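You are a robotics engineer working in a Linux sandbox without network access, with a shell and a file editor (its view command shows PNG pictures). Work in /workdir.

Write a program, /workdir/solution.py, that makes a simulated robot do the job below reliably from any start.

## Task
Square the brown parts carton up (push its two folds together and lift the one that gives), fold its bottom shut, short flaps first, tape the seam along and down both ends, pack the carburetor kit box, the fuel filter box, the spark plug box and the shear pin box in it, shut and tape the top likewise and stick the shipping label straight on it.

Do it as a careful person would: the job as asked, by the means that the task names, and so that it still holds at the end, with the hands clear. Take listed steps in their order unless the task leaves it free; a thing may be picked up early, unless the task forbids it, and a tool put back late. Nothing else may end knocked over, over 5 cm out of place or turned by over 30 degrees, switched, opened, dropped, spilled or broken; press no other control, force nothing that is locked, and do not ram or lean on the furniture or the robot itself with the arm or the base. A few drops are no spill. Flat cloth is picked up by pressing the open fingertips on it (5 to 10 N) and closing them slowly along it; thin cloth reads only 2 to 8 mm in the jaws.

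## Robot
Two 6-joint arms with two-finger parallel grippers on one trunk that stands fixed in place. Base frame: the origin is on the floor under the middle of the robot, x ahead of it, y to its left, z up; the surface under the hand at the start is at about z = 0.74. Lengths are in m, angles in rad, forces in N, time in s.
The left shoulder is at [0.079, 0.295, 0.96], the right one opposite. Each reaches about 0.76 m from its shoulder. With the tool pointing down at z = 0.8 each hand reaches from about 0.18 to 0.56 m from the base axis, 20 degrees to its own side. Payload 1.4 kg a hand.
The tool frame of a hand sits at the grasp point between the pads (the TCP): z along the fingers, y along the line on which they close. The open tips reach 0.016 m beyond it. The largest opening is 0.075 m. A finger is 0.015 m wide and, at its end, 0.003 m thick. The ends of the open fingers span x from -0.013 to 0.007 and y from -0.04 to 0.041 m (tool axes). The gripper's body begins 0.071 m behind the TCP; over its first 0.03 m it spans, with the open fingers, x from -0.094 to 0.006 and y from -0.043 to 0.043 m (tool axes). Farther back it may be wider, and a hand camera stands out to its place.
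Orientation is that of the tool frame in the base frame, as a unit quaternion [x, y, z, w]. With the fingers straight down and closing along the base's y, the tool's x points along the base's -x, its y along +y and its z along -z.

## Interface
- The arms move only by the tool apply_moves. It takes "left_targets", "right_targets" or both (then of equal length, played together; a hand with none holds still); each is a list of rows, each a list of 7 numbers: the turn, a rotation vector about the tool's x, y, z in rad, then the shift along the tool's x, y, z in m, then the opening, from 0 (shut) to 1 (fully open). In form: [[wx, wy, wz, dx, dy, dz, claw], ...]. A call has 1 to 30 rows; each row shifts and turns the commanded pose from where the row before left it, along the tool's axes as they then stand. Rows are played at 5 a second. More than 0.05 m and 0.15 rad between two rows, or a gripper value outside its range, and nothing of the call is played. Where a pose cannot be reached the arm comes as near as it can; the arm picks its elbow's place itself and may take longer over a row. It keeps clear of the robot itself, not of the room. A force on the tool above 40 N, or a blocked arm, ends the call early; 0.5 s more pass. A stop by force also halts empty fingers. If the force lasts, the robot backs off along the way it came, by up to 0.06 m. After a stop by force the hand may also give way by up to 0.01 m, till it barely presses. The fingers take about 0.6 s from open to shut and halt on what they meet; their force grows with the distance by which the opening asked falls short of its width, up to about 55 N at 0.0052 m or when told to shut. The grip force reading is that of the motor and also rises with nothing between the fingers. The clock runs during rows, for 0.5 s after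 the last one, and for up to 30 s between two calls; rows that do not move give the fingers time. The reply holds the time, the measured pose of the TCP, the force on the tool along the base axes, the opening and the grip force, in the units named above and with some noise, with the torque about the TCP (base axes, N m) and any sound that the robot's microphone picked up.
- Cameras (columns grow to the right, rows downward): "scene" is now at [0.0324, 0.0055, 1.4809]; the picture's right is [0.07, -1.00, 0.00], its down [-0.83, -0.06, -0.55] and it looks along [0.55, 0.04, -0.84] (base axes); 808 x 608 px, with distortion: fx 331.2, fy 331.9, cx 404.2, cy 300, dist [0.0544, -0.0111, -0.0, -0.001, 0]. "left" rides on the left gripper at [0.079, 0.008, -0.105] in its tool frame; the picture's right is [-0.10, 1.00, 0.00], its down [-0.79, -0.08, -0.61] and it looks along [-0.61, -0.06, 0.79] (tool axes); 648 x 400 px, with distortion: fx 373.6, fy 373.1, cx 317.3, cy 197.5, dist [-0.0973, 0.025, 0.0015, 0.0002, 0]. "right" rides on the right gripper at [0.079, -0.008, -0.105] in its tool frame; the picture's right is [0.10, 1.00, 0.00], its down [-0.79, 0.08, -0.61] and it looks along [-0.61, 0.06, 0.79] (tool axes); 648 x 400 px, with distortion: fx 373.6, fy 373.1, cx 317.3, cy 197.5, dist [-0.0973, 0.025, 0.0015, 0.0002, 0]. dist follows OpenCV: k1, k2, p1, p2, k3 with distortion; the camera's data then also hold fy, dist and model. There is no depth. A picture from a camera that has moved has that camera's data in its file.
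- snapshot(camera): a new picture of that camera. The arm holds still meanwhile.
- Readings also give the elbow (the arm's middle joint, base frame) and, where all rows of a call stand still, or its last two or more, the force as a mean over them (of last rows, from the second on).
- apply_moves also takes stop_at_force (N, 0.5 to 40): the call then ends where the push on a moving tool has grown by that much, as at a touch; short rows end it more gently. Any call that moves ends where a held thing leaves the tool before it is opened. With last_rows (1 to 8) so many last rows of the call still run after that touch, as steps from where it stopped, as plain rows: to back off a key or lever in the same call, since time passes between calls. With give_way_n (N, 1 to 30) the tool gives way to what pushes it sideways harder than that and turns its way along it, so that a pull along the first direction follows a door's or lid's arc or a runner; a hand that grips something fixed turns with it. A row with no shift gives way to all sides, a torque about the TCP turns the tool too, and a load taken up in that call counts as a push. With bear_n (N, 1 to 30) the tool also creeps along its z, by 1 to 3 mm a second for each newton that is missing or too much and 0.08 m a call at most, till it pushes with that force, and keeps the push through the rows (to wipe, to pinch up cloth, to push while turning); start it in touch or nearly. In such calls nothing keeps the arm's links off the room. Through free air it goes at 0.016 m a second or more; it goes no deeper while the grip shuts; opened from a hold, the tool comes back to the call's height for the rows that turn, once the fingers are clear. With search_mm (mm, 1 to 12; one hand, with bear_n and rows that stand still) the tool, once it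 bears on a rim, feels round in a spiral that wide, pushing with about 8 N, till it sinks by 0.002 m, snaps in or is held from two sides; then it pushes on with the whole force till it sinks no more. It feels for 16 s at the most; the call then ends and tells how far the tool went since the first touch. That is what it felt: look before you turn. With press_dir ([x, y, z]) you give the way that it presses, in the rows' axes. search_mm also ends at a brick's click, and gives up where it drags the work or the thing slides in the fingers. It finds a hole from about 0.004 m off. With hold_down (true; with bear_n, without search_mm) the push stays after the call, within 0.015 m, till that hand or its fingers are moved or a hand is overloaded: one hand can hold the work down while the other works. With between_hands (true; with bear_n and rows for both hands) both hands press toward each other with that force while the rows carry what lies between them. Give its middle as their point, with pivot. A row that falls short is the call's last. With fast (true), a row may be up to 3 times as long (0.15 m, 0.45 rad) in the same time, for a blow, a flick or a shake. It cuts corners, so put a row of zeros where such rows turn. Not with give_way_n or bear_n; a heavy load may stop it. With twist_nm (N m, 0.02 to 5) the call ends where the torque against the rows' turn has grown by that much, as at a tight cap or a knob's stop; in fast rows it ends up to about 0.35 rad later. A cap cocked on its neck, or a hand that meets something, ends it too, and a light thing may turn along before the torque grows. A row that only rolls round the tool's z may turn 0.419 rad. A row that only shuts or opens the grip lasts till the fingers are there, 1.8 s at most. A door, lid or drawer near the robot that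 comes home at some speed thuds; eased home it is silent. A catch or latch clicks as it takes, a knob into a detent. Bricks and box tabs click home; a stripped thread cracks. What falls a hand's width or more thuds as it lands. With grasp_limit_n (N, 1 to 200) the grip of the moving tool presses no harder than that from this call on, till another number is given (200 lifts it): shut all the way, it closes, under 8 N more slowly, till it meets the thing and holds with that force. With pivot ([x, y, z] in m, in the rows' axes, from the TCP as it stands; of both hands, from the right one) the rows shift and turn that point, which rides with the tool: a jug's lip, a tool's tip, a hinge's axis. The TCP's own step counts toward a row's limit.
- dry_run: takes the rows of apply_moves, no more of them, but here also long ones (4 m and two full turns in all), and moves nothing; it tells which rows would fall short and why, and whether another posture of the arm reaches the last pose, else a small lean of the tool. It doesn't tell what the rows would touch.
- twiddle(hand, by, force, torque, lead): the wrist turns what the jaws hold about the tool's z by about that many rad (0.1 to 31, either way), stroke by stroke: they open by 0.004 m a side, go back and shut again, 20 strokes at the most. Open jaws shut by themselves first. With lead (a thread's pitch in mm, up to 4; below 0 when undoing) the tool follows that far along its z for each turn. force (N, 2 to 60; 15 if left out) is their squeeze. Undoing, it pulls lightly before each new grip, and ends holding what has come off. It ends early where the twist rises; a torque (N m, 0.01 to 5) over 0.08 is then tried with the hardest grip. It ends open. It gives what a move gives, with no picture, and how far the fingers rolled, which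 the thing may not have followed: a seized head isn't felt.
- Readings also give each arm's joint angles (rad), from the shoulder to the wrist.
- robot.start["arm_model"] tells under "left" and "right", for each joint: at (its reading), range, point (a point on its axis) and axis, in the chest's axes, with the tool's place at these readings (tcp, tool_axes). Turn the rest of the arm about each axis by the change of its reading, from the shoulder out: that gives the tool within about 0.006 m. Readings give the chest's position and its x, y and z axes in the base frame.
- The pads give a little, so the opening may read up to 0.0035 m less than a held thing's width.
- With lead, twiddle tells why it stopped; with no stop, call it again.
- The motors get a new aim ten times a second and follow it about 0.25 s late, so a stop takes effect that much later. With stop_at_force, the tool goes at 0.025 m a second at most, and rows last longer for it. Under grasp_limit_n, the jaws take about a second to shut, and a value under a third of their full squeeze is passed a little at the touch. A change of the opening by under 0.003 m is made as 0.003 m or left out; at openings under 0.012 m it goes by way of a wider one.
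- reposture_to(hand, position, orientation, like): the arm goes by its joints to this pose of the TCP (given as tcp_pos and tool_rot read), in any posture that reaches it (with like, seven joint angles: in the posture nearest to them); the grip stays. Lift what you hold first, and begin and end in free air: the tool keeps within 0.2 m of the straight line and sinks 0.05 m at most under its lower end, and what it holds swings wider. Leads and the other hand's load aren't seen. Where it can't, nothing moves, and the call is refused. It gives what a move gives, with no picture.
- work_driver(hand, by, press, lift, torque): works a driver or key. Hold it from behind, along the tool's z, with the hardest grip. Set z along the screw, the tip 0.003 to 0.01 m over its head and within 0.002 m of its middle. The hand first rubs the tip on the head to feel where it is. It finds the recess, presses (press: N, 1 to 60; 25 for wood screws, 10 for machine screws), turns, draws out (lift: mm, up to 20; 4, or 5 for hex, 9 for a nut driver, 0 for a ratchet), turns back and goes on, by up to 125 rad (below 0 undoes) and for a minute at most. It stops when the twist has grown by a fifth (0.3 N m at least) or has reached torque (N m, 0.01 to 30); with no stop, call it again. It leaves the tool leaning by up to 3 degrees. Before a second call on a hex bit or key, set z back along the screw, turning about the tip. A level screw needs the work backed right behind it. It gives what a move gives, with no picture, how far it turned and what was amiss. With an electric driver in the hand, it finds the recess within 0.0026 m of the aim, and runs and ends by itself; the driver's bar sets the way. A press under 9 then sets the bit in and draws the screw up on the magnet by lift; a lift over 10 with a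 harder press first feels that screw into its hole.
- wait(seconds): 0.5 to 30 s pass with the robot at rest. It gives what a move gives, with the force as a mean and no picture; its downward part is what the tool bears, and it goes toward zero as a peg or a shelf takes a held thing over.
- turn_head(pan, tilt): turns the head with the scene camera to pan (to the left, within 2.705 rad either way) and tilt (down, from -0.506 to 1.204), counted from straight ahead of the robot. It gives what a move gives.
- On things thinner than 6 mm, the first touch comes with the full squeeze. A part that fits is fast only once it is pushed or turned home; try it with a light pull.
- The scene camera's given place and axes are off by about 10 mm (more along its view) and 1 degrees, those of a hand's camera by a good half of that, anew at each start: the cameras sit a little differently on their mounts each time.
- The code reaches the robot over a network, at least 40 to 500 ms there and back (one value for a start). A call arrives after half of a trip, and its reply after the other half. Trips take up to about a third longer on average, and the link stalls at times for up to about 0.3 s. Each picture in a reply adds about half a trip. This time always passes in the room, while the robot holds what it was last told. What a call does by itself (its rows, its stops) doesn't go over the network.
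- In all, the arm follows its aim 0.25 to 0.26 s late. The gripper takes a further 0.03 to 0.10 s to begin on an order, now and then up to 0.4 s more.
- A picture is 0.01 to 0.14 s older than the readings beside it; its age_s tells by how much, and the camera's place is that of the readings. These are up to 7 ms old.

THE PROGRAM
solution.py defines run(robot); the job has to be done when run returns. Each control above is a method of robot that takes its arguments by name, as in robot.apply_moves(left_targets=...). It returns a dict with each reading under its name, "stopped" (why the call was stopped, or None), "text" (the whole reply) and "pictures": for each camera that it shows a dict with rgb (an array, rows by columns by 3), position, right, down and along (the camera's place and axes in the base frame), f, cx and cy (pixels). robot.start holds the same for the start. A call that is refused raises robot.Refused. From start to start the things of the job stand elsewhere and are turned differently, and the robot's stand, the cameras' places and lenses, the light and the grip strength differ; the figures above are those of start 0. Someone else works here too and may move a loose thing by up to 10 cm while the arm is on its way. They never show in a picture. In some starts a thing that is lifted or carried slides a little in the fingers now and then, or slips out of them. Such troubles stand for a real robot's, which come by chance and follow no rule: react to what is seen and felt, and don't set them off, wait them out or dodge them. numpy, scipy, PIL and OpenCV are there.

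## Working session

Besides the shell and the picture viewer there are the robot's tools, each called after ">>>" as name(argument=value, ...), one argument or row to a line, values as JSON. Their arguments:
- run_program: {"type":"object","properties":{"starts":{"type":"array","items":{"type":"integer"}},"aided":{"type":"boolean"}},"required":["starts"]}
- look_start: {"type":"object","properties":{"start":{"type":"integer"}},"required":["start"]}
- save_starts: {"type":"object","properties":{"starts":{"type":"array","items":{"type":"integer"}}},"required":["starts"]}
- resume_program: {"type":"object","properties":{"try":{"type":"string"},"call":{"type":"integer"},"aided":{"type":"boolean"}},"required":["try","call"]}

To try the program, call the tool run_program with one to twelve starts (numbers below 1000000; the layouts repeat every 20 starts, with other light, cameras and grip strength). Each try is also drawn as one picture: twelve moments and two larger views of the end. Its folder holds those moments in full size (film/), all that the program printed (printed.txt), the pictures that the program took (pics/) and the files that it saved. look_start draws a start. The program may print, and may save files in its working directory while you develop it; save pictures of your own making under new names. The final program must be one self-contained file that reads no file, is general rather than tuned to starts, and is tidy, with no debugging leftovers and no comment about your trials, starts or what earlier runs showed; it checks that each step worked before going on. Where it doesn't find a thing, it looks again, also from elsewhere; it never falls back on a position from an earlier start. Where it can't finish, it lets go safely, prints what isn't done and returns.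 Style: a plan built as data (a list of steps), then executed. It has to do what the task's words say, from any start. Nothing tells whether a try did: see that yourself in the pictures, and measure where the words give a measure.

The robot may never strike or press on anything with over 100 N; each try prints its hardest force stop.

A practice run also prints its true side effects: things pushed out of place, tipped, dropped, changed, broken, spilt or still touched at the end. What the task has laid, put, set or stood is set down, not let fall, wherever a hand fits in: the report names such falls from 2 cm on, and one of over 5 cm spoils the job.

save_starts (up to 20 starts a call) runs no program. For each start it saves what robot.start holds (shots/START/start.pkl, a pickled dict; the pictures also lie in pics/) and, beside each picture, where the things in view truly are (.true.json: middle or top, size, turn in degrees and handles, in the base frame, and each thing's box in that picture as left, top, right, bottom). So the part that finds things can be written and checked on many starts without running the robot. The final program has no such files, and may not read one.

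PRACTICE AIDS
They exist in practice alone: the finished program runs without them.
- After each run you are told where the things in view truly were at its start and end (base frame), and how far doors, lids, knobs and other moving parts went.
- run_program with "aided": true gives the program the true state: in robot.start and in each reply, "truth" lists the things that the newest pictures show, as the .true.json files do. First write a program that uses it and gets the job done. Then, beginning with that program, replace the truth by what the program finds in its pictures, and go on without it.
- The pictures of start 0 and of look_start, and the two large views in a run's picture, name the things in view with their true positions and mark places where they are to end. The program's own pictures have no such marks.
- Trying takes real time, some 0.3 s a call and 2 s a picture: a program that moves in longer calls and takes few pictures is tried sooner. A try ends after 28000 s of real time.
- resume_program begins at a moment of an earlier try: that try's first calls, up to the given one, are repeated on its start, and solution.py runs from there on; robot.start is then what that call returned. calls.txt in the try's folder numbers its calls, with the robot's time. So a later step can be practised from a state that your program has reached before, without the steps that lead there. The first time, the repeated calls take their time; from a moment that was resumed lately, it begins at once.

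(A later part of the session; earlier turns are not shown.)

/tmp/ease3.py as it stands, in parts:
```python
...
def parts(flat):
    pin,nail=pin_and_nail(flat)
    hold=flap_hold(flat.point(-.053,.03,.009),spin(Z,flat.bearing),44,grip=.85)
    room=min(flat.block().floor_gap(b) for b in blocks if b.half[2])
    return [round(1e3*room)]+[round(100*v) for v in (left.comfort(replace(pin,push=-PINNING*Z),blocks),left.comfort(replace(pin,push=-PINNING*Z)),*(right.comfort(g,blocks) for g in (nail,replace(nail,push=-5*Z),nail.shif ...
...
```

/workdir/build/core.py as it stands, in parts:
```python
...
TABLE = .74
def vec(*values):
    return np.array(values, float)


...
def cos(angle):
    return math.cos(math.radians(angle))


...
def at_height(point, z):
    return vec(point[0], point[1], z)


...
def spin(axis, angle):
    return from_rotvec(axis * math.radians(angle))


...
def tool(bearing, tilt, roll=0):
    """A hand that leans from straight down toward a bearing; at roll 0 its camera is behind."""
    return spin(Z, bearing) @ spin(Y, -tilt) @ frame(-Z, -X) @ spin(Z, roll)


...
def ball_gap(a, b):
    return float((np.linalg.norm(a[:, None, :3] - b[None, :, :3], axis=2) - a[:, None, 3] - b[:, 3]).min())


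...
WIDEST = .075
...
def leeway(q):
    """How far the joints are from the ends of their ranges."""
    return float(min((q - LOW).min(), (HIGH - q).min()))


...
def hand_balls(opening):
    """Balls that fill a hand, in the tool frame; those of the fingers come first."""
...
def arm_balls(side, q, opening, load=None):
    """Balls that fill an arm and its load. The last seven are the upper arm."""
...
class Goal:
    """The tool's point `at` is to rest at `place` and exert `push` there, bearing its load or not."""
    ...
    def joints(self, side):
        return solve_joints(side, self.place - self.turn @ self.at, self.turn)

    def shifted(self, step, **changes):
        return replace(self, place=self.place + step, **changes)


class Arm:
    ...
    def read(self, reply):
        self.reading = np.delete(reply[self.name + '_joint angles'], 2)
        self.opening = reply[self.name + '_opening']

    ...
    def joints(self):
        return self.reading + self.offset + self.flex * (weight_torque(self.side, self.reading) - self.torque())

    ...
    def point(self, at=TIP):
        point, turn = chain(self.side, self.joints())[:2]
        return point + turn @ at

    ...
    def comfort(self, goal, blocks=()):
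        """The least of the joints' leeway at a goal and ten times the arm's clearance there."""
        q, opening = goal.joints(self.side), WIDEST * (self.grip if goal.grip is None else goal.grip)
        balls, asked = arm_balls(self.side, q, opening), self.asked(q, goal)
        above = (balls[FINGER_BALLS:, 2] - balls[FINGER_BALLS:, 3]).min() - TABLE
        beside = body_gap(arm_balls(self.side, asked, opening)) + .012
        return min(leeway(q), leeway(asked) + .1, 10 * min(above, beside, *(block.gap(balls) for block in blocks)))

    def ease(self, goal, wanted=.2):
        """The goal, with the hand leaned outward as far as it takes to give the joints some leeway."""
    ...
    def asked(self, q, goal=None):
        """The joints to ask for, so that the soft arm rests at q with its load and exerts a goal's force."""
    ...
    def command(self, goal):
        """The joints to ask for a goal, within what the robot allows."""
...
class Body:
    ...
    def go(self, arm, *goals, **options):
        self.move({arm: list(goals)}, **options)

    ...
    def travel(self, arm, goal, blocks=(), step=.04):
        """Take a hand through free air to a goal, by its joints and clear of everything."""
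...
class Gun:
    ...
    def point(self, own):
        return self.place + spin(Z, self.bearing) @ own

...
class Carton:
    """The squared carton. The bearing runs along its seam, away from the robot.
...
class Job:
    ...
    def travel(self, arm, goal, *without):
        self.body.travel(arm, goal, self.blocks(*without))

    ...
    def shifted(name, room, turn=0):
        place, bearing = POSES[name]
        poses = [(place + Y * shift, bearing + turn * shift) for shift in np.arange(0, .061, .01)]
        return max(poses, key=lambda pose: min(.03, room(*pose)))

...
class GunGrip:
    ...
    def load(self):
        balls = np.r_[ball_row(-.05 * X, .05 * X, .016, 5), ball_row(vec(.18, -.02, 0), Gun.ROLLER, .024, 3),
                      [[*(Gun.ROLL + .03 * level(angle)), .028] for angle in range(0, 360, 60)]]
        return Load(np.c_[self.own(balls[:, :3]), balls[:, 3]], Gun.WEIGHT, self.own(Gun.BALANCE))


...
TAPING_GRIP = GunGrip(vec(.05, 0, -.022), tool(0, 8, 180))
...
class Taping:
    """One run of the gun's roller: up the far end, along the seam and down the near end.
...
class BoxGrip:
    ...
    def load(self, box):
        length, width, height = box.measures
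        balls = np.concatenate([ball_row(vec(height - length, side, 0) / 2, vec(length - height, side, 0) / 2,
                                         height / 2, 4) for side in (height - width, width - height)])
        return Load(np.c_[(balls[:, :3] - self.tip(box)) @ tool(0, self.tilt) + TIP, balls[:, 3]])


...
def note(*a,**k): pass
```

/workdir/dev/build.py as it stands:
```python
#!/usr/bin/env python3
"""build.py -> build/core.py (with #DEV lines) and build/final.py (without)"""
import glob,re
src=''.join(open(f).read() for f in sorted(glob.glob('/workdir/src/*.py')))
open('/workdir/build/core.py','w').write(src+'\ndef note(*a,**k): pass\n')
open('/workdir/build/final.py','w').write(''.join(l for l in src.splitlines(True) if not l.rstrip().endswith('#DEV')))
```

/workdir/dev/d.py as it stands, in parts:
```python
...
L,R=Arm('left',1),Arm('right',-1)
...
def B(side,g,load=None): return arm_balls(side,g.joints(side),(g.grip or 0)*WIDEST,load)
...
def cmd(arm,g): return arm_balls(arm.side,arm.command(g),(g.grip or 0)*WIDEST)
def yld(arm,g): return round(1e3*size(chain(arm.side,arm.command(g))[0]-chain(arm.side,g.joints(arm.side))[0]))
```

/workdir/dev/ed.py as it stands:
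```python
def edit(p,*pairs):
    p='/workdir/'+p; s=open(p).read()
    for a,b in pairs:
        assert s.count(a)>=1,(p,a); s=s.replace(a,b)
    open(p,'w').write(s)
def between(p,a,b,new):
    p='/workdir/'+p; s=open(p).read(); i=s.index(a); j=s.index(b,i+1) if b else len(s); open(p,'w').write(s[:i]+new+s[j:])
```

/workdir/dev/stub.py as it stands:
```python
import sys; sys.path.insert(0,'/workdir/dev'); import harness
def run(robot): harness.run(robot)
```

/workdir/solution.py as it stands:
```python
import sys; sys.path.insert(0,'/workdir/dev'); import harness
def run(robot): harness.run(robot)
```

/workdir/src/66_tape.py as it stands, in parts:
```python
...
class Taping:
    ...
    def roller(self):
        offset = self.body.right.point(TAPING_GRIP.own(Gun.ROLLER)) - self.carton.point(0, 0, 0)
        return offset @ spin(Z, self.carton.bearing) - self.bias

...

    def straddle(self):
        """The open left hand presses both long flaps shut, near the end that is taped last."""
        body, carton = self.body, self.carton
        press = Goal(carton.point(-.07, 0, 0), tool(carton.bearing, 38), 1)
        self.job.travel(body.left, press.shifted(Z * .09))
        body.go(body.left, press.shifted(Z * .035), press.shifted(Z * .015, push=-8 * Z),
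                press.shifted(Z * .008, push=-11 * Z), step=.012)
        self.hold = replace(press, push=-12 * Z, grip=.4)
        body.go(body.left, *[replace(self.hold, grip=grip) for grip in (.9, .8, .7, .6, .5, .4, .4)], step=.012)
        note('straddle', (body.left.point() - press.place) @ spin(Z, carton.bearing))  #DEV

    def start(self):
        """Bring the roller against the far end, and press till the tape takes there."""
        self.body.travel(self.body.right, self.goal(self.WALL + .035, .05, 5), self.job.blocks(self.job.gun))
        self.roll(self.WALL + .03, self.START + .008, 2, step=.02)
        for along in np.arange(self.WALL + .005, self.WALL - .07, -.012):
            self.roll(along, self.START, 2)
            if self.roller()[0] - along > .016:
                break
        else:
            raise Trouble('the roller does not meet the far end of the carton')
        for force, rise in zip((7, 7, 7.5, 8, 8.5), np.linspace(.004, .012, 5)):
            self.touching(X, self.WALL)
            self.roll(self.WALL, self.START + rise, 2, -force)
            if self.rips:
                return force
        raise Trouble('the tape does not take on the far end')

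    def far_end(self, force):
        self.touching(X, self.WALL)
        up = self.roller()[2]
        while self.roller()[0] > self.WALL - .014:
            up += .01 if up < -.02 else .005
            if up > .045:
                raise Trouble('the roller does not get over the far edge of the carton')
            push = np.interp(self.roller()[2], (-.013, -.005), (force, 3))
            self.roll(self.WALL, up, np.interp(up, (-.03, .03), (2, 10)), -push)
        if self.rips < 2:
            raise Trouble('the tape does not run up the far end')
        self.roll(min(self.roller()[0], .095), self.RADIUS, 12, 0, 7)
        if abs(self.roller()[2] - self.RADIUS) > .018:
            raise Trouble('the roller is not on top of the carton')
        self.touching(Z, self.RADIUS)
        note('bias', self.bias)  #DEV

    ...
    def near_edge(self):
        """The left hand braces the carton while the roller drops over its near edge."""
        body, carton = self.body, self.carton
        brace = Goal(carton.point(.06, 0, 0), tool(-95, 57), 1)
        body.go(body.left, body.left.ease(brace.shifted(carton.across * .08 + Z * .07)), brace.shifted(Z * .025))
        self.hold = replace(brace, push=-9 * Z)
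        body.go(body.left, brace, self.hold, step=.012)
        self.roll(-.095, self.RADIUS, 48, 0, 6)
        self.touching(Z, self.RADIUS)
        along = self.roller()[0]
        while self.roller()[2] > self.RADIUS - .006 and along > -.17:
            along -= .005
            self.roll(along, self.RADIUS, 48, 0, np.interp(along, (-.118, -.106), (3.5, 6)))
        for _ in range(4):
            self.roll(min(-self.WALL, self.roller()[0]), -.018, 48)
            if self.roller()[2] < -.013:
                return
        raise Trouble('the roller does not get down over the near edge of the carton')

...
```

```bash
cd /workdir; awk '/^#389 /,/^#437 /' runs/085_start16/log.txt | sed 's/| C\[/C[/; s/L [^ ]* e[^ ]* o[0-9]* R/R/; s/ o22//; s/ [a-z][a-z]f[0-9-]*//g; s/ lw[0-9]*//' | paste -sd' ' | sed 's/ #/\n#/g' | tr -s ' ' | cut -c1-150; grep -h "^    gun \[" runs/08[125]_start*/log.txt | tr -d '\n' | tr -s ' ' | sed 's/gun //g' | cut -c1-900
```

```text
#389 look scene C[415,-32,869]y148t90
#390 R 558,-132,1152 e1,-6,-36 C[415,-32,869]y148t90
#391 R 563,-129,1063 e-2,-2,-31 C[415,-32,869]y148t90 roller [153,0,-34] [158,-2,-26] [0,-3]
#392 R 544,-118,1041 e0,-4,-41 C[415,-32,869]y148t90 roller [128,-3,-55] [135,-7,-48] [2,0]
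#393 R 535,-110,1043 e0,-4,-43 C[415,-32,869]y148t90 roller [116,-1,-53] [122,-6,-46] [3,2]
#394 R 531,-107,1048 e5,-8,-40 C[415,-32,869]y148t90 roller [116,1,-49] [120,-5,-42] [2,2]
#395 R 526,-106,1051 e9,-12,-36 C[415,-32,869]y148t90 roller [116,0,-46] [119,-5,-40] [2,1]
#396 R 536,-113,1056 e41,-32,3 heard: rip C[415,-32,869]y148t90 roller [127,1,-41] [120,-7,-37] [1,-1]
#397 R 538,-115,1063 e39,-32,-4 C[415,-32,869]y148t90 roller [121,-2,-34] [122,-10,-30] [3,0]
#398 R 539,-114,1066 e43,-34,-12 C[415,-32,869]y148t90 roller [120,-4,-30] [121,-11,-26] [6,5]
#399 R 538,-110,1075 e45,-34,-18 heard: rip C[415,-32,869]y148t90 roller [121,-2,-21] [121,-8,-16] [7,10]
#400 R 538,-107,1086 e45,-34,-19 C[414,-32,869]y148t90 roller [121,1,-11] [121,-7,-6] [6,12]
#401 R 530,-102,1104 e32,-25,-16 heard: rip C[414,-32,869]y148t90 roller [115,5,6] [115,-2,11] [3,9]
#402 R 515,-91,1108 e6,-4,-27 C[414,-32,869]y148t90 roller [89,3,12] [92,0,18] [1,5]
#403 R 483,-76,1114 e2,2,23 heard: rip C[414,-32,869]y148t90 roller [85,3,15] [87,-3,18] [-1,0] bias [0,-7,-9]
#404 look scene C[414,-32,869]y148t90
#405 R 466,-66,1115 e9,-2,28 C[414,-32,869]y148t90 roller [70,3,14] [72,-6,19] [-3,0]
#406 R 444,-55,1115 e9,-1,29 heard: rip C[414,-32,869]y148t90 roller [48,0,14] [50,-8,19] [-3,0]
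#407 R 424,-41,1115 e11,0,29 heard: rip C[414,-32,869]y148t90 roller [23,1,14] [23,-8,19] [-4,0]
#408 L 398,149,990 e-5,-4,1 o30 C[414,-32,869]y148t90
#409 R 394,-24,1116 e9,0,31 heard: rip C[414,-32,869]y148t90 roller [-10,0,16] [-8,-12,18] [-4,0]
#410 R 358,0,1116 e9,2,32 heard: rip C[414,-32,869]y148t90 roller [-43,2,16] [-42,-8,18] [-6,0]
#411 R 307,28,1111 e7,0,31 heard: rip C[414,-33,869]y148t90 roller [-70,1,17] [-72,-10,18] [-7,0]
#412 R 261,54,1091 e8,-4,20 C[416,-30,869]y148t90 roller [-86,-5,14] [-88,-19,14] [-3,0]
#413 look scene C[416,-30,869]y148t90
#414 L 448,-85,952 e-7,-5,0 o75 C[416,-30,869]y148t90
#415 L 455,-82,929 e16,-27,59 o75 C[416,-30,869]y148t90
#416 R 240,70,1075 e5,-4,8 C[416,-30,869]y148t90 roller [-89,-8,14] [-94,-20,13] [2,0]
#417 R 241,71,1074 e3,-7,7 C[416,-30,869]y148t90 roller [-87,-6,13] [-94,-20,12] [6,0]
#418 R 243,75,1074 e6,-9,6 C[417,-28,869]y148t90 roller [-89,-3,13] [-94,-20,12] [9,0]
#419 R 243,78,1073 e9,-10,5 C[417,-28,869]y148t90 roller [-89,-3,14] [-94,-20,12] [11,0]
#420 R 241,81,1071 e10,-12,-1 C[417,-28,869]y148t90 roller [-88,-3,14] [-94,-21,13] [13,0]
#421 R 239,83,1069 e10,-14,-10 C[417,-28,869]y148t90 roller [-91,-4,13] [-96,-21,13] [16,0]
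#422 R 236,87,1069 e10,-15,-16 C[418,-27,869]y148t90 roller [-95,-3,14] [-100,-20,13] [18,0]
#423 R 234,91,1069 e10,-15,-17 C[418,-26,869]y148t90 roller [-99,-2,14] [-104,-20,13] [19,0]
#424 R 223,105,1058 e4,-5,-25 C[416,-30,869]y148t90 roller [-123,8,-4] [-128,-5,-3] [13,0]
#425 R 224,103,1048 e1,0,-28 C[416,-30,869]y148t90 roller [-121,15,-15] [-129,1,-14] [3,-2]
#426 R 221,93,1043 e-10,10,-24 C[416,-31,871]y148t90 roller [-116,3,-18] [-124,-12,-17] [1,-2]
#427 R 224,87,1042 e-20,23,-17 heard: snap, rip C[424,-42,876]y150t90 roller [-102,-5,-12] [-121,-10,-10] [4,-5]
#428 R 226,88,1033 e-21,21,-11 C[425,-41,876]y150t90 roller [-102,-2,-22] [-121,-7,-19] [6,-9]
#429 R 228,89,1015 e-20,21,-11 heard: rip C[428,-44,876]y150t90 roller [-101,-1,-39] [-123,-4,-36] [6,-10]
#430 R 234,84,998 e-14,16,-16 C[434,-54,869]y150t90 roller [-91,-6,-53] [-124,-4,-52] [11,-10]
#431 R 253,76,1004 e-10,7,-32 C[434,-54,869]y150t90 roller [-90,-3,-63] [-124,-1,-61] [13,-5]
#432 R 272,67,1019 e-13,8,-41 heard: snap C[434,-53,869]y150t90 roller [-91,0,-61] [-124,1,-59] [13,-1]
#433 R 242,90,1037 e0,-2,-44 C[434,-53,869]y150t90 roller [-146,12,-52] [-179,14,-50] [4,2]
#434 L 477,-39,997 e-6,-5,5 o75 C[434,-53,869]y150t90
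#435 L 261,498,1029 e1,-2,-1 o75 C[434,-53,869]y150t90
#436 R 254,77,1153 e2,6,-48 C[434,-53,869]y150t90 roller [-154,9,56] [-188,9,59] [-2,5] print: Trying to tape the bottom: the tape does not run in one
#437 look scene C[434,-53,869]y150t90
 [1,-2,-5] [-1,-2,2] [0,1,0] [-1,-1,1] [-9,-7,-3] [7,-11,-1] [7,-9,3] [7,-10,-3] [13,3,-2] [-8,25,4] [-6,26,2] [-6,-10,-1] [7,-7,1] [6,-6,0] [6,-8,1] [-8,-16,-6] [1,-16,-4] [1,-17,-2] [1,-16,-3] [0,-17,-2] [-8,-7,-2] [1,-5,-2] [3,-4,-3] [4,-5,-5] [0,-4,-6] [2,-1,-3] [1,1,-4] [6,15,0] [6,14,-2] [7,13,0] [4,13,-2] [6,15,-1] [5,16,-1] [-6,12,-5] [-3,8,-3] [1,-1,-4] [-6,3,-1] [-5,-4,-7] [-9,-1,-9] [-2,-3,-7] [-3,-1,-2] [-3,-1,-4] [-7,7,-5] [6,8,0] [0,6,-4] [-5,5,-6] [14,5,-2] [-16,23,-1] [-14,23,2] [-15,23,0] [-12,26,3] [-6,-7,-3] [-3,14,-3] [-2,11,2] [13,3,-6] [-8,22,0] [-8,24,2] [-9,24,3] [-9,24,-2] [-8,24,1]
```

```bash
cd /workdir; cat > dev/near.py <<'EOF'
"""per tape run: near end statistics"""
import sys,glob,re,numpy as np
for run in sys.argv[1:]:
  for d in sorted(glob.glob(f'/workdir/runs/{run}_start*'),key=lambda s:int(s.rsplit('start')[1])):
    T=open(d+'/log.txt').read()
    for m in re.finditer(r'== (\d+) tape the (\w+).*?(?=\n==|\nEND)',T,re.S):
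        s=m.group(); parts=s.split('look scene')
        if len(parts)<5: print(d[-11:],m.group(2),'short',re.findall(r"Trouble\('(.{0,50})",s)[:1]); continue
        seam,near=parts[2],parts[3]
        C=np.array([[int(x) for x in c.split(',')] for c in re.findall(r'C\[([-\d,]+)\]',near)]); y=[int(x) for x in re.findall(r'\]y(-?\d+)t',near)]
        R=lambda t:np.array([[int(x) for x in c.split(',')] for c in re.findall(r'roller \[[-\d,]+\] \[([-\d,]+)\]',t)])
        a,b=R(seam),R(near)
        if not len(b) or not len(C): print(d[-11:],'no truth'); continue
        ev=''.join((('r'*h.count('rip')+'S'*h.count('snap')) or '.') for h in re.findall(r'#\d+ L.* R (.*)\|',near))
        print(d[-11:],m.group(2)[:3],'y',a[0,1],a[-3,1],a[-1,1],b[0,1],b[-4,1],'rise',C[:,2].max()-C[0,2],'slide',C[-1,:2]-C[0,:2],y[-1]-y[0],'deep',b[:-1,2].min(),ev,'TROUBLE' if 'TROUBLE' in s else '')
EOF
python3 dev/near.py 081 082 085
```

```text
/081_start4 no truth
/081_start8 bottom short ["the tape does not take on the far end')"]
/081_start8 bottom short ["the tape does not take on the far end')"]
/081_start8 no truth
/081_start8 top y 1 0 4 1 5 rise 0 slide [0 0] 0 deep 10 r.....r....... TROUBLE
/081_start8 top y 1 3 3 3 3 rise 0 slide [0 0] 0 deep 10 r.r........... TROUBLE
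/081_start8 top y 4 6 5 3 3 rise 0 slide [0 0] 0 deep 10 r.............. TROUBLE
/081_start9 no truth
081_start11 bot y 3 0 -2 -4 9 rise 7 slide [ 14 -12] 2 deep -45 ........r.r..S.. 
081_start11 top y 5 2 0 -2 -2 rise 0 slide [18 -5] -3 deep -49 r......rr.rS... 
081_start13 bot y 4 -3 -2 -5 12 rise 5 slide [ 23 -18] 2 deep -44 .........rr.r.S.. 
081_start13 top y 13 13 9 10 19 rise 0 slide [13 -8] 0 deep -49 r.........rr.r.S.. 
081_start16 bot y 1 -8 -9 -12 8 rise 3 slide [ 18 -16] 2 deep -54 .......r.r..S.. 
081_start16 top short ["the tape does not take on the far end')"]
081_start17 no truth
081_start17 no truth
081_start17 no truth
081_start18 no truth
081_start18 top y 9 5 7 3 4 rise 0 slide [3 0] -2 deep -54 .......r..rS... 
081_start18 top y 10 7 6 5 5 rise 0 slide [ 7 -5] -1 deep -56 .......r.r.rSS... 
081_start18 top y 6 0 3 3 -1 rise 0 slide [3 0] -2 deep -55 ......r.r.rSS... 
081_start19 bot y 6 1 0 -2 18 rise 7 slide [ 16 -17] 4 deep -47 ........r.r..S.. 
081_start19 top y 2 3 1 1 6 rise 0 slide [ 6 -2] 0 deep -49 .......rr.rS... 
/082_start0 bot y -8 -10 -13 -15 6 rise 4 slide [ 14 -16] 4 deep -60 .......r.r..S. 
/082_start1 no truth
/082_start9 no truth
082_start10 bottom short ["the tape does not take on the far end')"]
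082_start10 no truth
082_start12 bot y -9 -9 -10 -14 11 rise 7 slide [ 26 -24] 5 deep -59 ........r.rr.S. 
082_start14 bot y 1 0 -3 -5 14 rise 7 slide [  4 -10] 4 deep -58 ........r.r..S. 
082_start16 bottom short ["the tape does not take on the far end')"]
082_start16 bottom short ["the tape does not take on the far end')"]
082_start16 bottom short ['a move ended early (stopped in row 5 (right hand):']
082_start16 bottom short ['a move ended early (stopped in row 1 (left hand): ']
085_start16 bottom short ["the roller is not on top of the carton')"]
085_start16 bottom short ["the roller is not on top of the carton')"]
085_start16 bot y -6 -8 -19 -20 -1 rise 7 slide [ 18 -23] 2 deep -61 ...........rS.r..S. TROUBLE
085_start16 bot y 1 -5 -5 -7 2 rise 6 slide [ 20 -19] 1 deep -58 ....r.r..S. 
```

```bash
cd /workdir; cat dev/d.py; cat > /tmp/br.py <<'EOF'
from d import *
import itertools
for q in (0,2):
  for pose in ((vec(.41,-.04,TABLE),-33),(vec(.41,.02,TABLE),-27)):
    c=Carton(*pose,np.full(4,90.),q)
    class J: body=B; carton=c
    run=Taping(J); R.load=TAPING_GRIP.load(); R.opening=.022; L.opening=.075
    Rb=[arm_balls(-1,run.goal(*p).joints(-1),.022,R.load) for p in ((-.085,.013,40),(-.095,.013,48),(-run.WALL,-.018,48),(-run.WALL,-.053,48),(-run.WALL,-.053,24),(-run.WALL-.03,-.045,30))]
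    out=[]
    for al,ac,b,t,r,g in itertools.product((.06,.04,.02,0),(0,.03),(-135,-115,-95,-75,-55),(28,35,45,57),(0,-45,45,-90,90),(1,.5)):
        goal=Goal(c.point(al,ac,0),tool(b,t,r),g,-9*Z); qq=goal.joints(1); bl=arm_balls(1,qq,g*WIDEST)
        lee=min(leeway(qq),leeway(L.asked(qq,goal))+.1)
        if lee<.08: continue
        out.append((al,t,round(1e3*min(ball_gap(bl,x) for x in Rb)),ac,b,r,g,round(lee,2)))
    print(q,pose)
    for al in (.06,.04,.02,0):
        print('  ',[max([o for o in out if o[0]==al and o[1]==t and (r0 is None or o[5]==0)],key=lambda o:o[2],default=None) for t in (28,35,57) for r0 in (0,)])
EOF
dev/py /tmp/br.py
```

```text
"""design helpers on the new model"""
import sys; sys.path[:0]=['/workdir/build','/workdir/dev']
from core import *
import itertools
np.set_printoptions(precision=3,suppress=True,linewidth=200)
L,R=Arm('left',1),Arm('right',-1)
def qload(side,g):
    q=g.joints(side); j,h=chain(side,q)[2:]; t=np.cross(h,g.place-j)@g.push+h@g.twist
    return q,q+t/STIFFNESS+FLEX*(t-weight_torque(side,q))
def lee(side,g): return min(map(leeway,qload(side,g)))
def B(side,g,load=None): return arm_balls(side,g.joints(side),(g.grip or 0)*WIDEST,load)
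def rate(side,g,blocks=(),other=None):
    b=B(side,g); s=f'm{lee(side,g):.2f} body{body_gap(b)*1e3:.0f} tb{((b[14:,2]-b[14:,3]).min()-TABLE)*1e3:.0f}'
    if blocks: s+=f' bl{min(k.gap(b[14:]) for k in blocks)*1e3:.0f}'
    if other is not None: s+=f' LR{ball_gap(b,B(-side,other))*1e3:.0f}'
    return s
for _a in (L,R): _a.reading=np.ones(6); _a.aim=chain(_a.side,_a.reading)[:2]; _a.opening=0
def cmd(arm,g): return arm_balls(arm.side,arm.command(g),(g.grip or 0)*WIDEST)
def yld(arm,g): return round(1e3*size(chain(arm.side,arm.command(g))[0]-chain(arm.side,g.joints(arm.side))[0]))
0 (array([ 0.41, -0.04,  0.74]), -33)
   [(0.06, 28, 29, 0.03, -75, 0, 1, 0.36), (0.06, 35, 42, 0.03, -95, 0, 1, 0.28), (0.06, 57, 62, 0.03, -95, 0, 0.5, 0.65)]
   [(0.04, 28, 33, 0.03, -95, 0, 1, 0.21), (0.04, 35, 42, 0.03, -95, 0, 0.5, 0.41), (0.04, 57, 51, 0.03, -95, 0, 0.5, 0.64)]
   [(0.02, 28, 34, 0.03, -95, 0, 0.5, 0.34), (0.02, 35, 34, 0.03, -95, 0, 0.5, 0.49), (0.02, 57, 43, 0.03, -115, 0, 0.5, 0.14)]
   [(0, 28, 18, 0.03, -95, 0, 0.5, 0.42), (0, 35, 15, 0.03, -95, 0, 0.5, 0.55), (0, 57, 28, 0.03, -115, 0, 0.5, 0.23)]
0 (array([0.41, 0.02, 0.74]), -27)
   [(0.06, 28, 32, 0.03, -95, 0, 1, 0.24), (0.06, 35, 41, 0.03, -95, 0, 1, 0.37), (0.06, 57, 56, 0.03, -95, 0, 0.5, 0.59)]
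   [(0.04, 28, 33, 0.03, -95, 0, 1, 0.33), (0.04, 35, 41, 0.03, -95, 0, 0.5, 0.44), (0.04, 57, 53, 0.03, -95, 0, 0.5, 0.59)]
   [(0.02, 28, 34, 0.03, -95, 0, 0.5, 0.4), (0.02, 35, 34, 0.03, -95, 0, 0.5, 0.5), (0.02, 57, 36, 0.03, -95, 0, 0.5, 0.58)]
   [(0, 28, 16, 0.03, -95, 0, 0.5, 0.45), (0, 35, 15, 0.03, -95, 0, 0.5, 0.54), (0, 57, 32, 0.03, -115, 0, 0.5, 0.09)]
2 (array([ 0.41, -0.04,  0.74]), -33)
   [(0.06, 28, 37, 0.03, -55, 0, 1, 0.83), (0.06, 35, 50, 0.03, -75, 0, 0.5, 0.91), (0.06, 57, 69, 0.03, -95, 0, 0.5, 0.65)]
   [(0.04, 28, 44, 0.03, -75, 0, 0.5, 0.77), (0.04, 35, 51, 0.03, -95, 0, 0.5, 0.69), (0.04, 57, 59, 0.03, -115, 0, 0.5, 0.32)]
   [(0.02, 28, 37, 0.03, -95, 0, 0.5, 0.62), (0.02, 35, 34, 0.03, -95, 0, 0.5, 0.76), (0.02, 57, 43, 0.03, -115, 0, 0.5, 0.41)]
   [(0, 28, 18, 0.03, -95, 0, 0.5, 0.69), (0, 35, 15, 0.03, -95, 0, 0.5, 0.81), (0, 57, 28, 0.03, -115, 0, 0.5, 0.48)]
2 (array([0.41, 0.02, 0.74]), -27)
   [(0.06, 28, 38, 0.03, -55, 0, 1, 0.92), (0.06, 35, 47, 0.03, -55, 0, 1, 1.14), (0.06, 57, 58, 0.03, -115, 0, 1, 0.09)]
   [(0.04, 28, 43, 0.03, -75, 0, 0.5, 0.83), (0.04, 35, 46, 0.03, -95, 0, 0.5, 0.71), (0.04, 57, 58, 0.03, -115, 0, 0.5, 0.2)]
   [(0.02, 28, 36, 0.03, -95, 0, 0.5, 0.67), (0.02, 35, 34, 0.03, -95, 0, 0.5, 0.76), (0.02, 57, 46, 0.03, -115, 0, 0.5, 0.27)]
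   [(0, 28, 16, 0.03, -95, 0, 0.5, 0.72), (0, 35, 15, 0.03, -95, 0, 0.5, 0.8), (0, 57, 32, 0.03, -115, 0, 0.5, 0.27)]
```

```bash
cd /workdir; dev/py <<'EOF'
from ed import *
between('src/66_tape.py',"    def straddle(self):","    def start(self):",'''    def straddle(self):
        """The open left hand presses both long flaps shut, near the end that is taped last.

        Its fingers then close in toward the seam, where they have more leverage.
        """
        body, carton = self.body, self.carton
        press = Goal(carton.point(-.07, 0, 0), tool(carton.bearing, 38), 1)
        gaping = Z * .06 * cos(min(90, *carton.flaps[2:]))
        self.job.travel(body.left, press.shifted(Z * .09))
        body.go(body.left, press.shifted(gaping), press.shifted(.4 * gaping, push=-8 * Z),
                press.shifted(.2 * gaping, push=-11 * Z), step=.012)
        for grip in np.linspace(.9, .45, 6):
            centring = (300 * at_height(press.place - body.left.point(), 0)).clip(-2.5, 2.5)
            body.go(body.left, *[replace(press, grip=grip, push=centring - 12 * Z)] * 2, step=.012)
        self.hold = replace(press, grip=grip, push=-12 * Z)
        note('straddle', (body.left.point() - press.place) @ spin(Z, carton.bearing))  #DEV

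''')
edit('src/66_tape.py',("while self.roller()[0] > self.WALL - .014:","while self.roller()[0] > self.WALL - .02:"),
("brace = Goal(carton.point(.06, 0, 0), tool(-95, 57), 1)","brace = Goal(carton.point(.03, .022, 0), tool(-95, 30), .6)"))
EOF
python3 dev/build.py; dev/py <<'EOF'
from d import *
for q in (0,2):
    c=Carton(vec(.41,-.04,TABLE),-33,np.full(4,90.),q)
    class J: body=B; carton=c
    run=Taping(J); R.load=TAPING_GRIP.load(); R.opening=.022
    brace = Goal(c.point(.03, .022, 0), tool(-95, 30), .6)
    for name,g,p in (('over',L.ease(brace.shifted(c.across*.08+Z*.07)),(-.085,.013,40)),('near',brace.shifted(Z*.025),(-.085,.013,40)),('on',replace(brace,push=-9*Z),(-.085,.013,40)),('on',replace(brace,push=-9*Z-5*c.along),(-run.WALL,-.053,24)),('off',L.ease(brace.shifted(c.across*.06+Z*.06)),(-run.WALL-.03,-.045,30))):
        rb=arm_balls(-1,run.goal(*p).joints(-1),.022,R.load)
        print(q,name,round(leeway(g.joints(1)),2),round(1e3*ball_gap(B(1,g),rb)),round(1e3*ball_gap(cmd(L,g),rb)),yld(L,g))
EOF
```

```text
0 over 0.22 69 71 6
0 near 0.21 38 38 6
0 on 0.35 38 38 41
0 on 0.35 38 7 70
0 off 0.22 59 60 6
2 over 0.22 74 75 6
2 near 0.54 38 39 7
2 on 0.64 43 35 44
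2 on 0.64 38 0 79
2 off 0.31 70 71 6
```

```bash
cd /workdir; cat > /tmp/br.py <<'EOF'
from d import *
import itertools
def gaps(c,goal):
    class J: body=B; carton=c
    run=Taping(J); R.load=TAPING_GRIP.load(); R.opening=.022; out=[]
    for p in ((-.095,.013,48,0,6),(-run.WALL,-.018,48,7),(-run.WALL,-.053,48,7),(-run.WALL,-.053,24,5)):
        g=run.goal(*p); lg=replace(goal,push=goal.push-c.along*p[3]*.7)
        Rs=[arm_balls(-1,q,.022,R.load) for q in (g.joints(-1),R.command(g))]
        out.append(min(ball_gap(l,r) for l in (B(1,lg),cmd(L,lg)) for r in (Rs[0],Rs[1][np.r_[:len(hand_balls(0)),-21:0]])))
    return round(1e3*min(out))
for q in (0,2):
    c=Carton(vec(.41,-.04,TABLE),-33,np.full(4,90.),q)
    print('old',gaps(c,Goal(c.point(.06,0,0),tool(-95,57),1,-9*Z)))
    for al in (.075,.06,.045,.03):
        out=[]
        for ac,b,t,r in itertools.product((.022,.04),(-135,-115,-95,-75),(30,),(0,-30,30,-60,60)):
            goal=Goal(c.point(al,ac,0),tool(b,t,r),.5,-9*Z)
            lee=L.comfort(replace(goal,push=goal.push-5*c.along))
            if lee>.1: out.append((gaps(c,goal),ac,b,r,round(lee,2)))
        print(q,al,sorted(out)[::-1][:4])
EOF
dev/py /tmp/br.py
```

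```text
old 23
0 0.075 [(33, 0.04, -75, 0, 0.22), (30, 0.04, -75, 30, 0.37), (25, 0.022, -75, 0, 0.22), (22, 0.022, -75, 30, 0.38)]
0 0.06 [(43, 0.04, -75, -30, 0.29), (36, 0.04, -75, 0, 0.35), (36, 0.022, -75, -30, 0.3), (28, 0.022, -75, 0, 0.36)]
0 0.045 [(43, 0.04, -75, -30, 0.38), (40, 0.04, -95, 0, 0.14), (34, 0.022, -75, -30, 0.4), (31, 0.022, -95, 0, 0.16)]
0 0.03 [(42, 0.022, -95, -60, 0.11), (41, 0.04, -95, -30, 0.13), (31, 0.04, -75, -30, 0.45), (30, 0.022, -95, -30, 0.16)]
old 17
2 0.075 [(44, 0.04, -75, -30, 0.51), (39, 0.04, -95, 0, 0.25), (37, 0.04, -75, 0, 0.58), (37, 0.022, -75, -30, 0.51)]
2 0.06 [(45, 0.04, -75, -30, 0.61), (45, 0.04, -95, -30, 0.2), (41, 0.04, -95, 0, 0.39), (38, 0.022, -75, -30, 0.62)]
2 0.045 [(53, 0.04, -95, -60, 0.35), (46, 0.04, -95, -30, 0.39), (43, 0.022, -95, -60, 0.37), (38, 0.04, -75, -30, 0.67)]
2 0.03 [(51, 0.04, -95, -60, 0.45), (42, 0.022, -95, -60, 0.47), (36, 0.04, -95, -30, 0.47), (26, 0.04, -75, -30, 0.72)]
```

```bash
cd /workdir; dev/py <<'EOF'
from ed import *
edit('src/66_tape.py',("brace = Goal(carton.point(.03, .022, 0), tool(-95, 30), .6)","brace = Goal(carton.point(.045, .022, 0), tool(carton.bearing - 42, 29, -30), 0)"))
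EOF
python3 dev/build.py; cp dev/stub.py solution.py
```

```text
(no output)
```

>>> run_program(
  starts=[16,7,3],
  aided=true,
)

```text
start 16: the program ran to its end; ended at 1923 s after 1102 calls; force stops 1, the hardest at 40 N; side effects: none; picture: runs/086_start16/film.png
truly, at the start (base frame, m): brown parts carton middle [0.33, 0.015, 0.742], turned -90.0 degrees; carburetor kit box middle [0.411, 0.402, 0.757], turned -75.0 degrees; brown parts carton inside top [0.283, 0.015, 0.818], turned -90.0 degrees; fuel filter box middle [0.4, 0.277, 0.761], turned -153.0 degrees; spark plug box middle [0.368, 0.169, 0.753], turned 2.0 degrees; shear pin box middle [0.245, 0.395, 0.755], turned 153.0 degrees; shipping label middle [0.5, -0.305, 0.815], turned -90.0 degrees; brown parts carton back bottom flap middle [0.239, -0.135, 0.751], turned to 0.0 degrees (shut 90.0, open 0.0); brown parts carton front bottom flap middle [0.239, 0.015, 0.742], turned to 0.0 degrees (shut 90.0, open 0.0); brown parts carton back wall middle [0.33, -0.135, 0.751], turned to 178.0 degrees (shut 90.0, open 0.0); brown parts carton left bottom flap middle [0.243, 0.045, 0.748], turned to 0.0 degrees (shut 90.0, open 0.0); brown parts carton left wall middle [0.33, 0.045, 0.748], turned to 2.0 degrees (shut 90.0, open 0.0); brown parts carton back top flap middle [0.421, -0.135, 0.751], turned to 0.0 degrees (shut 90.0, open 0.0); brown parts carton front top flap middle [0.421, 0.015, 0.742], turned to 0.0 degrees (shut 90.0, open 0.0); brown parts carton left top flap middle [0.417, 0.045, 0.748], turned to 0.0 degrees (shut 90.0, open 0.0); label feeder middle [0.526, -0.305, 0.777], turned -90.0 degrees
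truly, at the end (base frame, m): brown parts carton middle [0.51, 0.067, 0.795], turned -44.0 degrees; carburetor kit box middle [0.443, 0.071, 0.764], turned -37.0 degrees; brown parts carton inside top [0.457, 0.012, 0.748], turned -44.0 degrees; fuel filter box middle [0.392, 0.027, 0.768], turned 137.0 degrees; spark plug box middle [0.464, -0.049, 0.76], turned -51.0 degrees; shear pin box middle [0.519, 0.004, 0.762], turned 136.0 degrees; shipping label middle [0.5, -0.305, 0.815], turned -90.0 degrees; red tape gun middle [0.351, -0.448, 0.769], turned -87.0 degrees; label feeder middle [0.526, -0.305, 0.777], turned -90.0 degrees
truly, parts that move: brown parts carton back bottom flap turns from 90 (shut) to 0 (open) degrees: 0 at the start, -80.7 to 90.3 on the way, 90 at the end; brown parts carton front bottom flap turns from 90 (shut) to 0 (open) degrees: 0 at the start, -3.4 to 90.3 on the way, 90 at the end; brown parts carton back wall turns from 90 (shut) to 0 (open) degrees: 178 at the start, 45 to 178 on the way, 92.2 at the end; brown parts carton left bottom flap turns from 90 (shut) to 0 (open) degrees: 0 at the start, 0 to 151.2 on the way, 89.7 at the end; brown parts carton left wall turns from 90 (shut) to 0 (open) degrees: 2 at the start, 2 to 135 on the way, 87.8 at the end; brown parts carton back top flap turns from 90 (shut) to 0 (open) degrees: 0 at the start, -1.1 to 15 on the way, 1.9 at the end; brown parts carton front top flap turns from 90 (shut) to 0 (open) degrees: 0 at the start, -6.4 to 4.5 on the way, 1.3 at the end; brown parts carton left top flap turns from 90 (shut) to 0 (open) degrees: 0 at the start, -72 to 2.5 on the way, -17.9 at the end

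start 7: the program ran to its end; ended at 1180 s after 665 calls; force stops 0; side effects: none; picture: runs/086_start7/film.png
truly, at the start (base frame, m): brown parts carton middle [0.458, -0.125, 0.742], turned -104.0 degrees; carburetor kit box middle [0.542, 0.147, 0.757], turned -168.0 degrees; brown parts carton inside top [0.413, -0.114, 0.818], turned -104.0 degrees; fuel filter box middle [0.665, -0.044, 0.761], turned -176.0 degrees; spark plug box middle [0.385, 0.133, 0.753], turned -159.0 degrees; shear pin box middle [0.52, 0.288, 0.755], turned 14.0 degrees; shipping label middle [0.706, -0.412, 0.815], turned -69.0 degrees; brown parts carton back bottom flap middle [0.334, -0.248, 0.751], turned to 0.0 degrees (shut 90.0, open 0.0); brown parts carton front bottom flap middle [0.37, -0.103, 0.742], turned to 0.0 degrees (shut 90.0, open 0.0); brown parts carton left bottom flap middle [0.381, -0.075, 0.748], turned to 0.0 degrees (shut 90.0, open 0.0); brown parts carton back wall middle [0.422, -0.27, 0.751], turned to 178.0 degrees (shut 90.0, open 0.0); brown parts carton left wall middle [0.466, -0.096, 0.748], turned to 2.0 degrees (shut 90.0, open 0.0); brown parts carton back top flap middle [0.511, -0.293, 0.751], turned to 0.0 degrees (shut 90.0, open 0.0); brown parts carton front top flap middle [0.547, -0.147, 0.742], turned to 0.0 degrees (shut 90.0, open 0.0); brown parts carton left top flap middle [0.551, -0.117, 0.748], turned to 0.0 degrees (shut 90.0, open 0.0)
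truly, at the end (base frame, m): brown parts carton middle [0.451, 0.026, 0.795], turned -34.0 degrees; carburetor kit box middle [0.389, 0.012, 0.764], turned 149.0 degrees; brown parts carton inside top [0.408, -0.038, 0.748], turned -34.0 degrees; shipping label middle [0.706, -0.412, 0.815], turned -69.0 degrees; red tape gun middle [0.513, -0.523, 0.769], turned -98.0 degrees; brown parts carton back top flap middle [0.371, -0.105, 0.886], turned to 1.4 degrees (shut 90.0, open 0.0)
truly, parts that move: brown parts carton back bottom flap turns from 90 (shut) to 0 (open) degrees: 0 at the start, -78.3 to 90.3 on the way, 90.1 at the end; brown parts carton front bottom flap turns from 90 (shut) to 0 (open) degrees: 0 at the start, 0 to 90.3 on the way, 90.1 at the end; brown parts carton left bottom flap turns from 90 (shut) to 0 (open) degrees: 0 at the start, 0 to 147.6 on the way, 89.8 at the end; brown parts carton back wall turns from 90 (shut) to 0 (open) degrees: 178 at the start, 45 to 178 on the way, 92.5 at the end; brown parts carton left wall turns from 90 (shut) to 0 (open) degrees: 2 at the start, 2 to 135 on the way, 87.5 at the end; brown parts carton back top flap turns from 90 (shut) to 0 (open) degrees: 0 at the start, -4.1 to 9.2 on the way, 1.4 at the end; brown parts carton front top flap turns from 90 (shut) to 0 (open) degrees: 0 at the start, -6.8 to 3.3 on the way, 1.4 at the end; brown parts carton left top flap turns from 90 (shut) to 0 (open) degrees: 0 at the start, -74 to 4.6 on the way, -41.5 at the end

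start 3: the program ran to its end; ended at 408 s after 245 calls; force stops 0; side effects: none; picture: runs/086_start3/film.png
truly, at the start (base frame, m): brown parts carton middle [0.38, 0.039, 0.742], turned -104.0 degrees; carburetor kit box middle [0.379, 0.309, 0.757], turned 57.0 degrees; brown parts carton inside top [0.335, 0.051, 0.818], turned -104.0 degrees; fuel filter box middle [0.516, 0.23, 0.761], turned -168.0 degrees; spark plug box middle [0.216, 0.236, 0.753], turned -124.0 degrees; shear pin box middle [0.267, 0.447, 0.755], turned 1.0 degrees; shipping label middle [0.514, -0.214, 0.815], turned -105.0 degrees; brown parts carton back bottom flap middle [0.255, -0.084, 0.751], turned to 0.0 degrees (shut 90.0, open 0.0); brown parts carton front bottom flap middle [0.292, 0.062, 0.742], turned to 0.0 degrees (shut 90.0, open 0.0); brown parts carton left bottom flap middle [0.303, 0.09, 0.748], turned to 0.0 degrees (shut 90.0, open 0.0); brown parts carton back wall middle [0.343, -0.106, 0.751], turned to 178.0 degrees (shut 90.0, open 0.0); brown parts carton left wall middle [0.388, 0.068, 0.748], turned to 2.0 degrees (shut 90.0, open 0.0); brown parts carton back top flap middle [0.432, -0.129, 0.751], turned to 0.0 degrees (shut 90.0, open 0.0); brown parts carton front top flap middle [0.469, 0.016, 0.742], turned to 0.0 degrees (shut 90.0, open 0.0); brown parts carton left top flap middle [0.472, 0.047, 0.748], turned to 0.0 degrees (shut 90.0, open 0.0); label feeder middle [0.539, -0.221, 0.777], turned -105.0 degrees
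truly, at the end (base frame, m): carburetor kit box middle [0.425, 0.365, 0.757], turned -1.0 degrees; fuel filter box middle [0.304, 0.335, 0.761], turned 179.0 degrees; shipping label middle [0.514, -0.214, 0.815], turned -105.0 degrees; red tape gun middle [0.352, -0.396, 0.769], turned -5.0 degrees
truly, parts that move: brown parts carton back bottom flap turns from 90 (shut) to 0 (open) degrees: 0 at the start, -57.9 to 0 on the way, -27.1 at the end; brown parts carton front bottom flap turns from 90 (shut) to 0 (open) degrees: 0 at the start, -0.1 to 0.2 on the way, 0.2 at the end; brown parts carton left bottom flap turns from 90 (shut) to 0 (open) degrees: 0 at the start, -0.1 to 0.3 on the way, 0.1 at the end; brown parts carton back wall turns from 90 (shut) to 0 (open) degrees: 178 at the start, 177.9 to 178 on the way, 178 at the end; brown parts carton left wall turns from 90 (shut) to 0 (open) degrees: 2 at the start, 2 to 2.2 on the way, 2 at the end; brown parts carton back top flap turns from 90 (shut) to 0 (open) degrees: 0 at the start, -0.7 to 0 on the way, -0.5 at the end; brown parts carton front top flap turns from 90 (shut) to 0 (open) degrees: 0 at the start, 0 to 1.3 on the way, 1 at the end; brown parts carton left top flap turns from 90 (shut) to 0 (open) degrees: 0 at the start, -0.9 to 0 on the way, -0.5 at the end
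```

```bash
cd /workdir; cat dev/st; dev/st 086 150; dev/lg 086_start3 2 2 140 | sed -n 1,70p | grep -v "^@" | head -60
```

```text
#!/usr/bin/env python3
"""st RUN [width]: per start, troubles and end"""
import sys,glob,re
W=int(sys.argv[2]) if len(sys.argv)>2 else 150
for r in sys.argv[1].split(','):
  for d in sorted(glob.glob(f'/workdir/runs/{r}_*'),key=lambda s:int(s.rsplit('start')[1])):
    out=[]; n='0'
    for l in open(d+'/log.txt'):
        m=re.match(r'#(\d+)',l); n=m.group(1) if m else n
        if l.startswith('TROUBLE'): out.append(f"#{n} "+l[8:].strip().replace("Trouble(","").replace('a move ended early ','')[:W])
        elif l.startswith('  @') and out: out[-1]+=' @'+'<'.join(x for x in l[4:].strip().split(' < ') if not x.startswith(('play','move:','go:','carry_out')))[:60]
        elif l.startswith(('END','FAIL')): out.append(l.strip()[:W])
        elif 'While letting' in l: out.append(l.strip()[7:W])
    print(d.split('/')[-1],'\n    '.join(out))
086_start3 #176 2 'the right hand falls short of its goal') @raise_flap:1425
    #198 2 'the fingertip has slipped off the flap') @raise_flap:1418
    #218 2 'the fingertip has slipped off the flap') @raise_flap:1418
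    #238 2 'the fingertip has slipped off the flap') @raise_flap:1418
    END FAIL 2 t 408 real 386
086_start7 #237 7 'a long flap is not creased') @fold_long_flaps:1678
    #374 10 'the tape does not run in one piece down the near end') @near_end:1922<tape:1939
    #595 18 'the fuel filter box is not to be seen') @find:1226<pack:2210
    #616 18 'the fuel filter box is not to be seen') @find:1226<pack:2210
    #637 18 'the fuel filter box is not to be seen') @find:1226<pack:2210
    #658 18 'the fuel filter box is not to be seen') @find:1226<pack:2210
    END FAIL 18 t 1180 real 1289
086_start16 #77 1 '(stopped in row 6 (left hand): the held thing left the tool; the commanded pose is now the measured one)') @grip_box:2131<move_box:2169
    #257 7 'a long flap is not creased') @fold_long_flaps:1678
    #289 7 'a long flap is not creased') @fold_long_flaps:1678
    #719 21 '(stopped in row 7 (left hand): the force on the tool passed its limit at 40 N (the readings are from after the stop); the commanded pose is now th @fold_short_flaps:1625
    #814 22 'a long flap is not creased') @fold_long_flaps:1678
    #907 22 'a long flap is not creased') @fold_long_flaps:1678
    #1001 22 'a long flap is not creased') @fold_long_flaps:1678
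    #1095 22 'a long flap is not creased') @fold_long_flaps:1678
    END FAIL 22 t 1923 real 2205
### 086_start3
== 2 raise a flap of the flat carton (call 133, t 197)
#134 look scene >find flat carton ([357,-37,740] -14.3 96 100) >ease -299m >drag [410,60,740] -18.0 880m 540m
#135 L 378,47,795 e-1,2,4 o12
#136 R 340,-118,795 e3,1,4 o0
#137 look scene >confirm flat carton [1,1,0]
#138 L 375,49,747 e9,-7,16 o1 R 335,-121,749 e10,7,11 o0
#139 L 389,69,747 e3,-23,14 o0 R 343,-102,750 e-9,-15,8 o0
#140 L 405,99,747 e3,-16,13 o0 R 360,-73,750 e-7,-15,10 o0
#141 L 418,122,746 e1,-14,13 o0 R 372,-49,750 e-7,-16,12 o0
#142 L 434,145,746 e0,-10,13 o0 R 384,-22,749 e-5,-16,15 o0
#143 L 434,145,746 e-1,-8,13 o0 R 385,-22,750 e-5,-16,14 o0
#144 L 430,148,789 e-3,2,-6 o0 R 381,-26,790 e-3,-4,-9 o0
#145 L 261,501,1031 e1,1,1 o75
#146 R 263,-501,1029 e2,-1,-1 o75
#147 look scene >find flat carton ([404,46,740] -16.6 95 100) >ease 7m >drag [425,80,740] -12.0 902m 792m
#148 L 428,131,792 e0,4,1 o21
#149 R 377,-35,792 e-2,-1,1 o0
#150 look scene >confirm flat carton [0,0,0]
#151 L 425,131,749 e12,-5,17 o0 R 377,-38,748 e10,9,17 o0
#152 L 431,151,746 e4,-15,13 o0 R 387,-24,750 e-9,-11,14 o0
#153 L 438,169,746 e2,-11,13 o0 R 405,-7,749 e-9,-13,16 o0
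#154 L 438,169,745 e-1,-8,13 o0 R 405,-7,749 e-10,-15,16 o0
#155 L 433,170,788 e-3,1,-7 o0 R 403,-9,789 e-2,-2,-9 o0
#156 L 261,503,1031 e1,2,2 o75
#157 R 262,-503,1030 e1,-3,0 o75
#158 look scene >find flat carton ([423,74,740] -11.0 95 100) >ease 290m
#159 L 433,44,794 e0,2,2 o12
#160 R 286,23,801 e-3,0,4 o75
#161 look scene >confirm flat carton [-1,0,0]
#162 L 433,46,750 e18,-30,54 o0 R 286,24,756 e5,9,13 o75
#163 L 432,45,751 e32,-38,55 o0
#164 R 286,22,757 e-3,0,-4 o75 >miss [3,1,4]
#165 R 291,20,758 e-4,-2,-5 o75 >miss [3,2,3]
#166 R 301,20,761 e-3,-1,-3 o75 >miss [0,1,0]
#167 R 308,20,763 e-3,-1,-1 o75 >miss [0,0,-2]
#168 R 315,17,764 e-2,-2,1 o75 >miss [-1,1,-3]
#169 R 317,17,761 e-6,-1,-1 o75 >miss [4,0,-1]
#170 R 318,17,758 e-20,4,-9 o75 >edge -0m 3m 1m >flap 0m 75m 7
#171 L 432,46,750 e41,-39,56 o0 R 319,16,772 e-32,-5,-32 o75 >flap 10.6 75m 7
#172 L 433,45,751 e47,-41,55 o0 R 323,12,783 e-36,-4,-35 o75 >flap 19.4 74m 7
#173 L 432,45,750 e51,-42,55 o0 R 328,9,794 e-38,-5,-34 o75 >flap 28.8 73m 7
#174 L 432,45,751 e55,-43,54 o0 R 334,8,804 e-40,-2,-32 o75 >flap 38.4 74m 7
#175 L 432,45,751 e56,-42,53 o0 R 352,6,816 e-32,-1,-26 o75 >flap 55.5 69m 7
#176 L 433,45,751 e57,-42,53 o0 R 355,6,818 e-45,5,-29 o75 right hand out of reach, approached as far as the arm can: row 1 (row 1: the arm 
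print: Trying to raise a flap of the flat carton: the right hand falls short of its goal.
TROUBLE 2 Trouble('the right hand falls short of its goal')
#177 look scene
#178 L 430,46,824 e-2,1,-6 o0
#179 reposture_to
#180 R 374,-2,899 e-2,-2,-8 o75
#181 reposture_to
#182 L 261,500,1033 e1,0,3 o75
#183 R 262,-503,1030 e2,-3,0 o75
== 2 raise a flap of the flat carton (call 184, t 294)
#185 look scene >find flat carton ([456,73,740] -2.9 93 100) >ease 624m
#186 L 469,47,795 e0,4,3 o13
#187 R 329,5,800 e-1,2,3 o75
#188 look scene >confirm flat carton [-1,-2,0]
#189 L 468,46,750 e24,-34,59 o0 R 328,3,756 e7,8,13 o75
```

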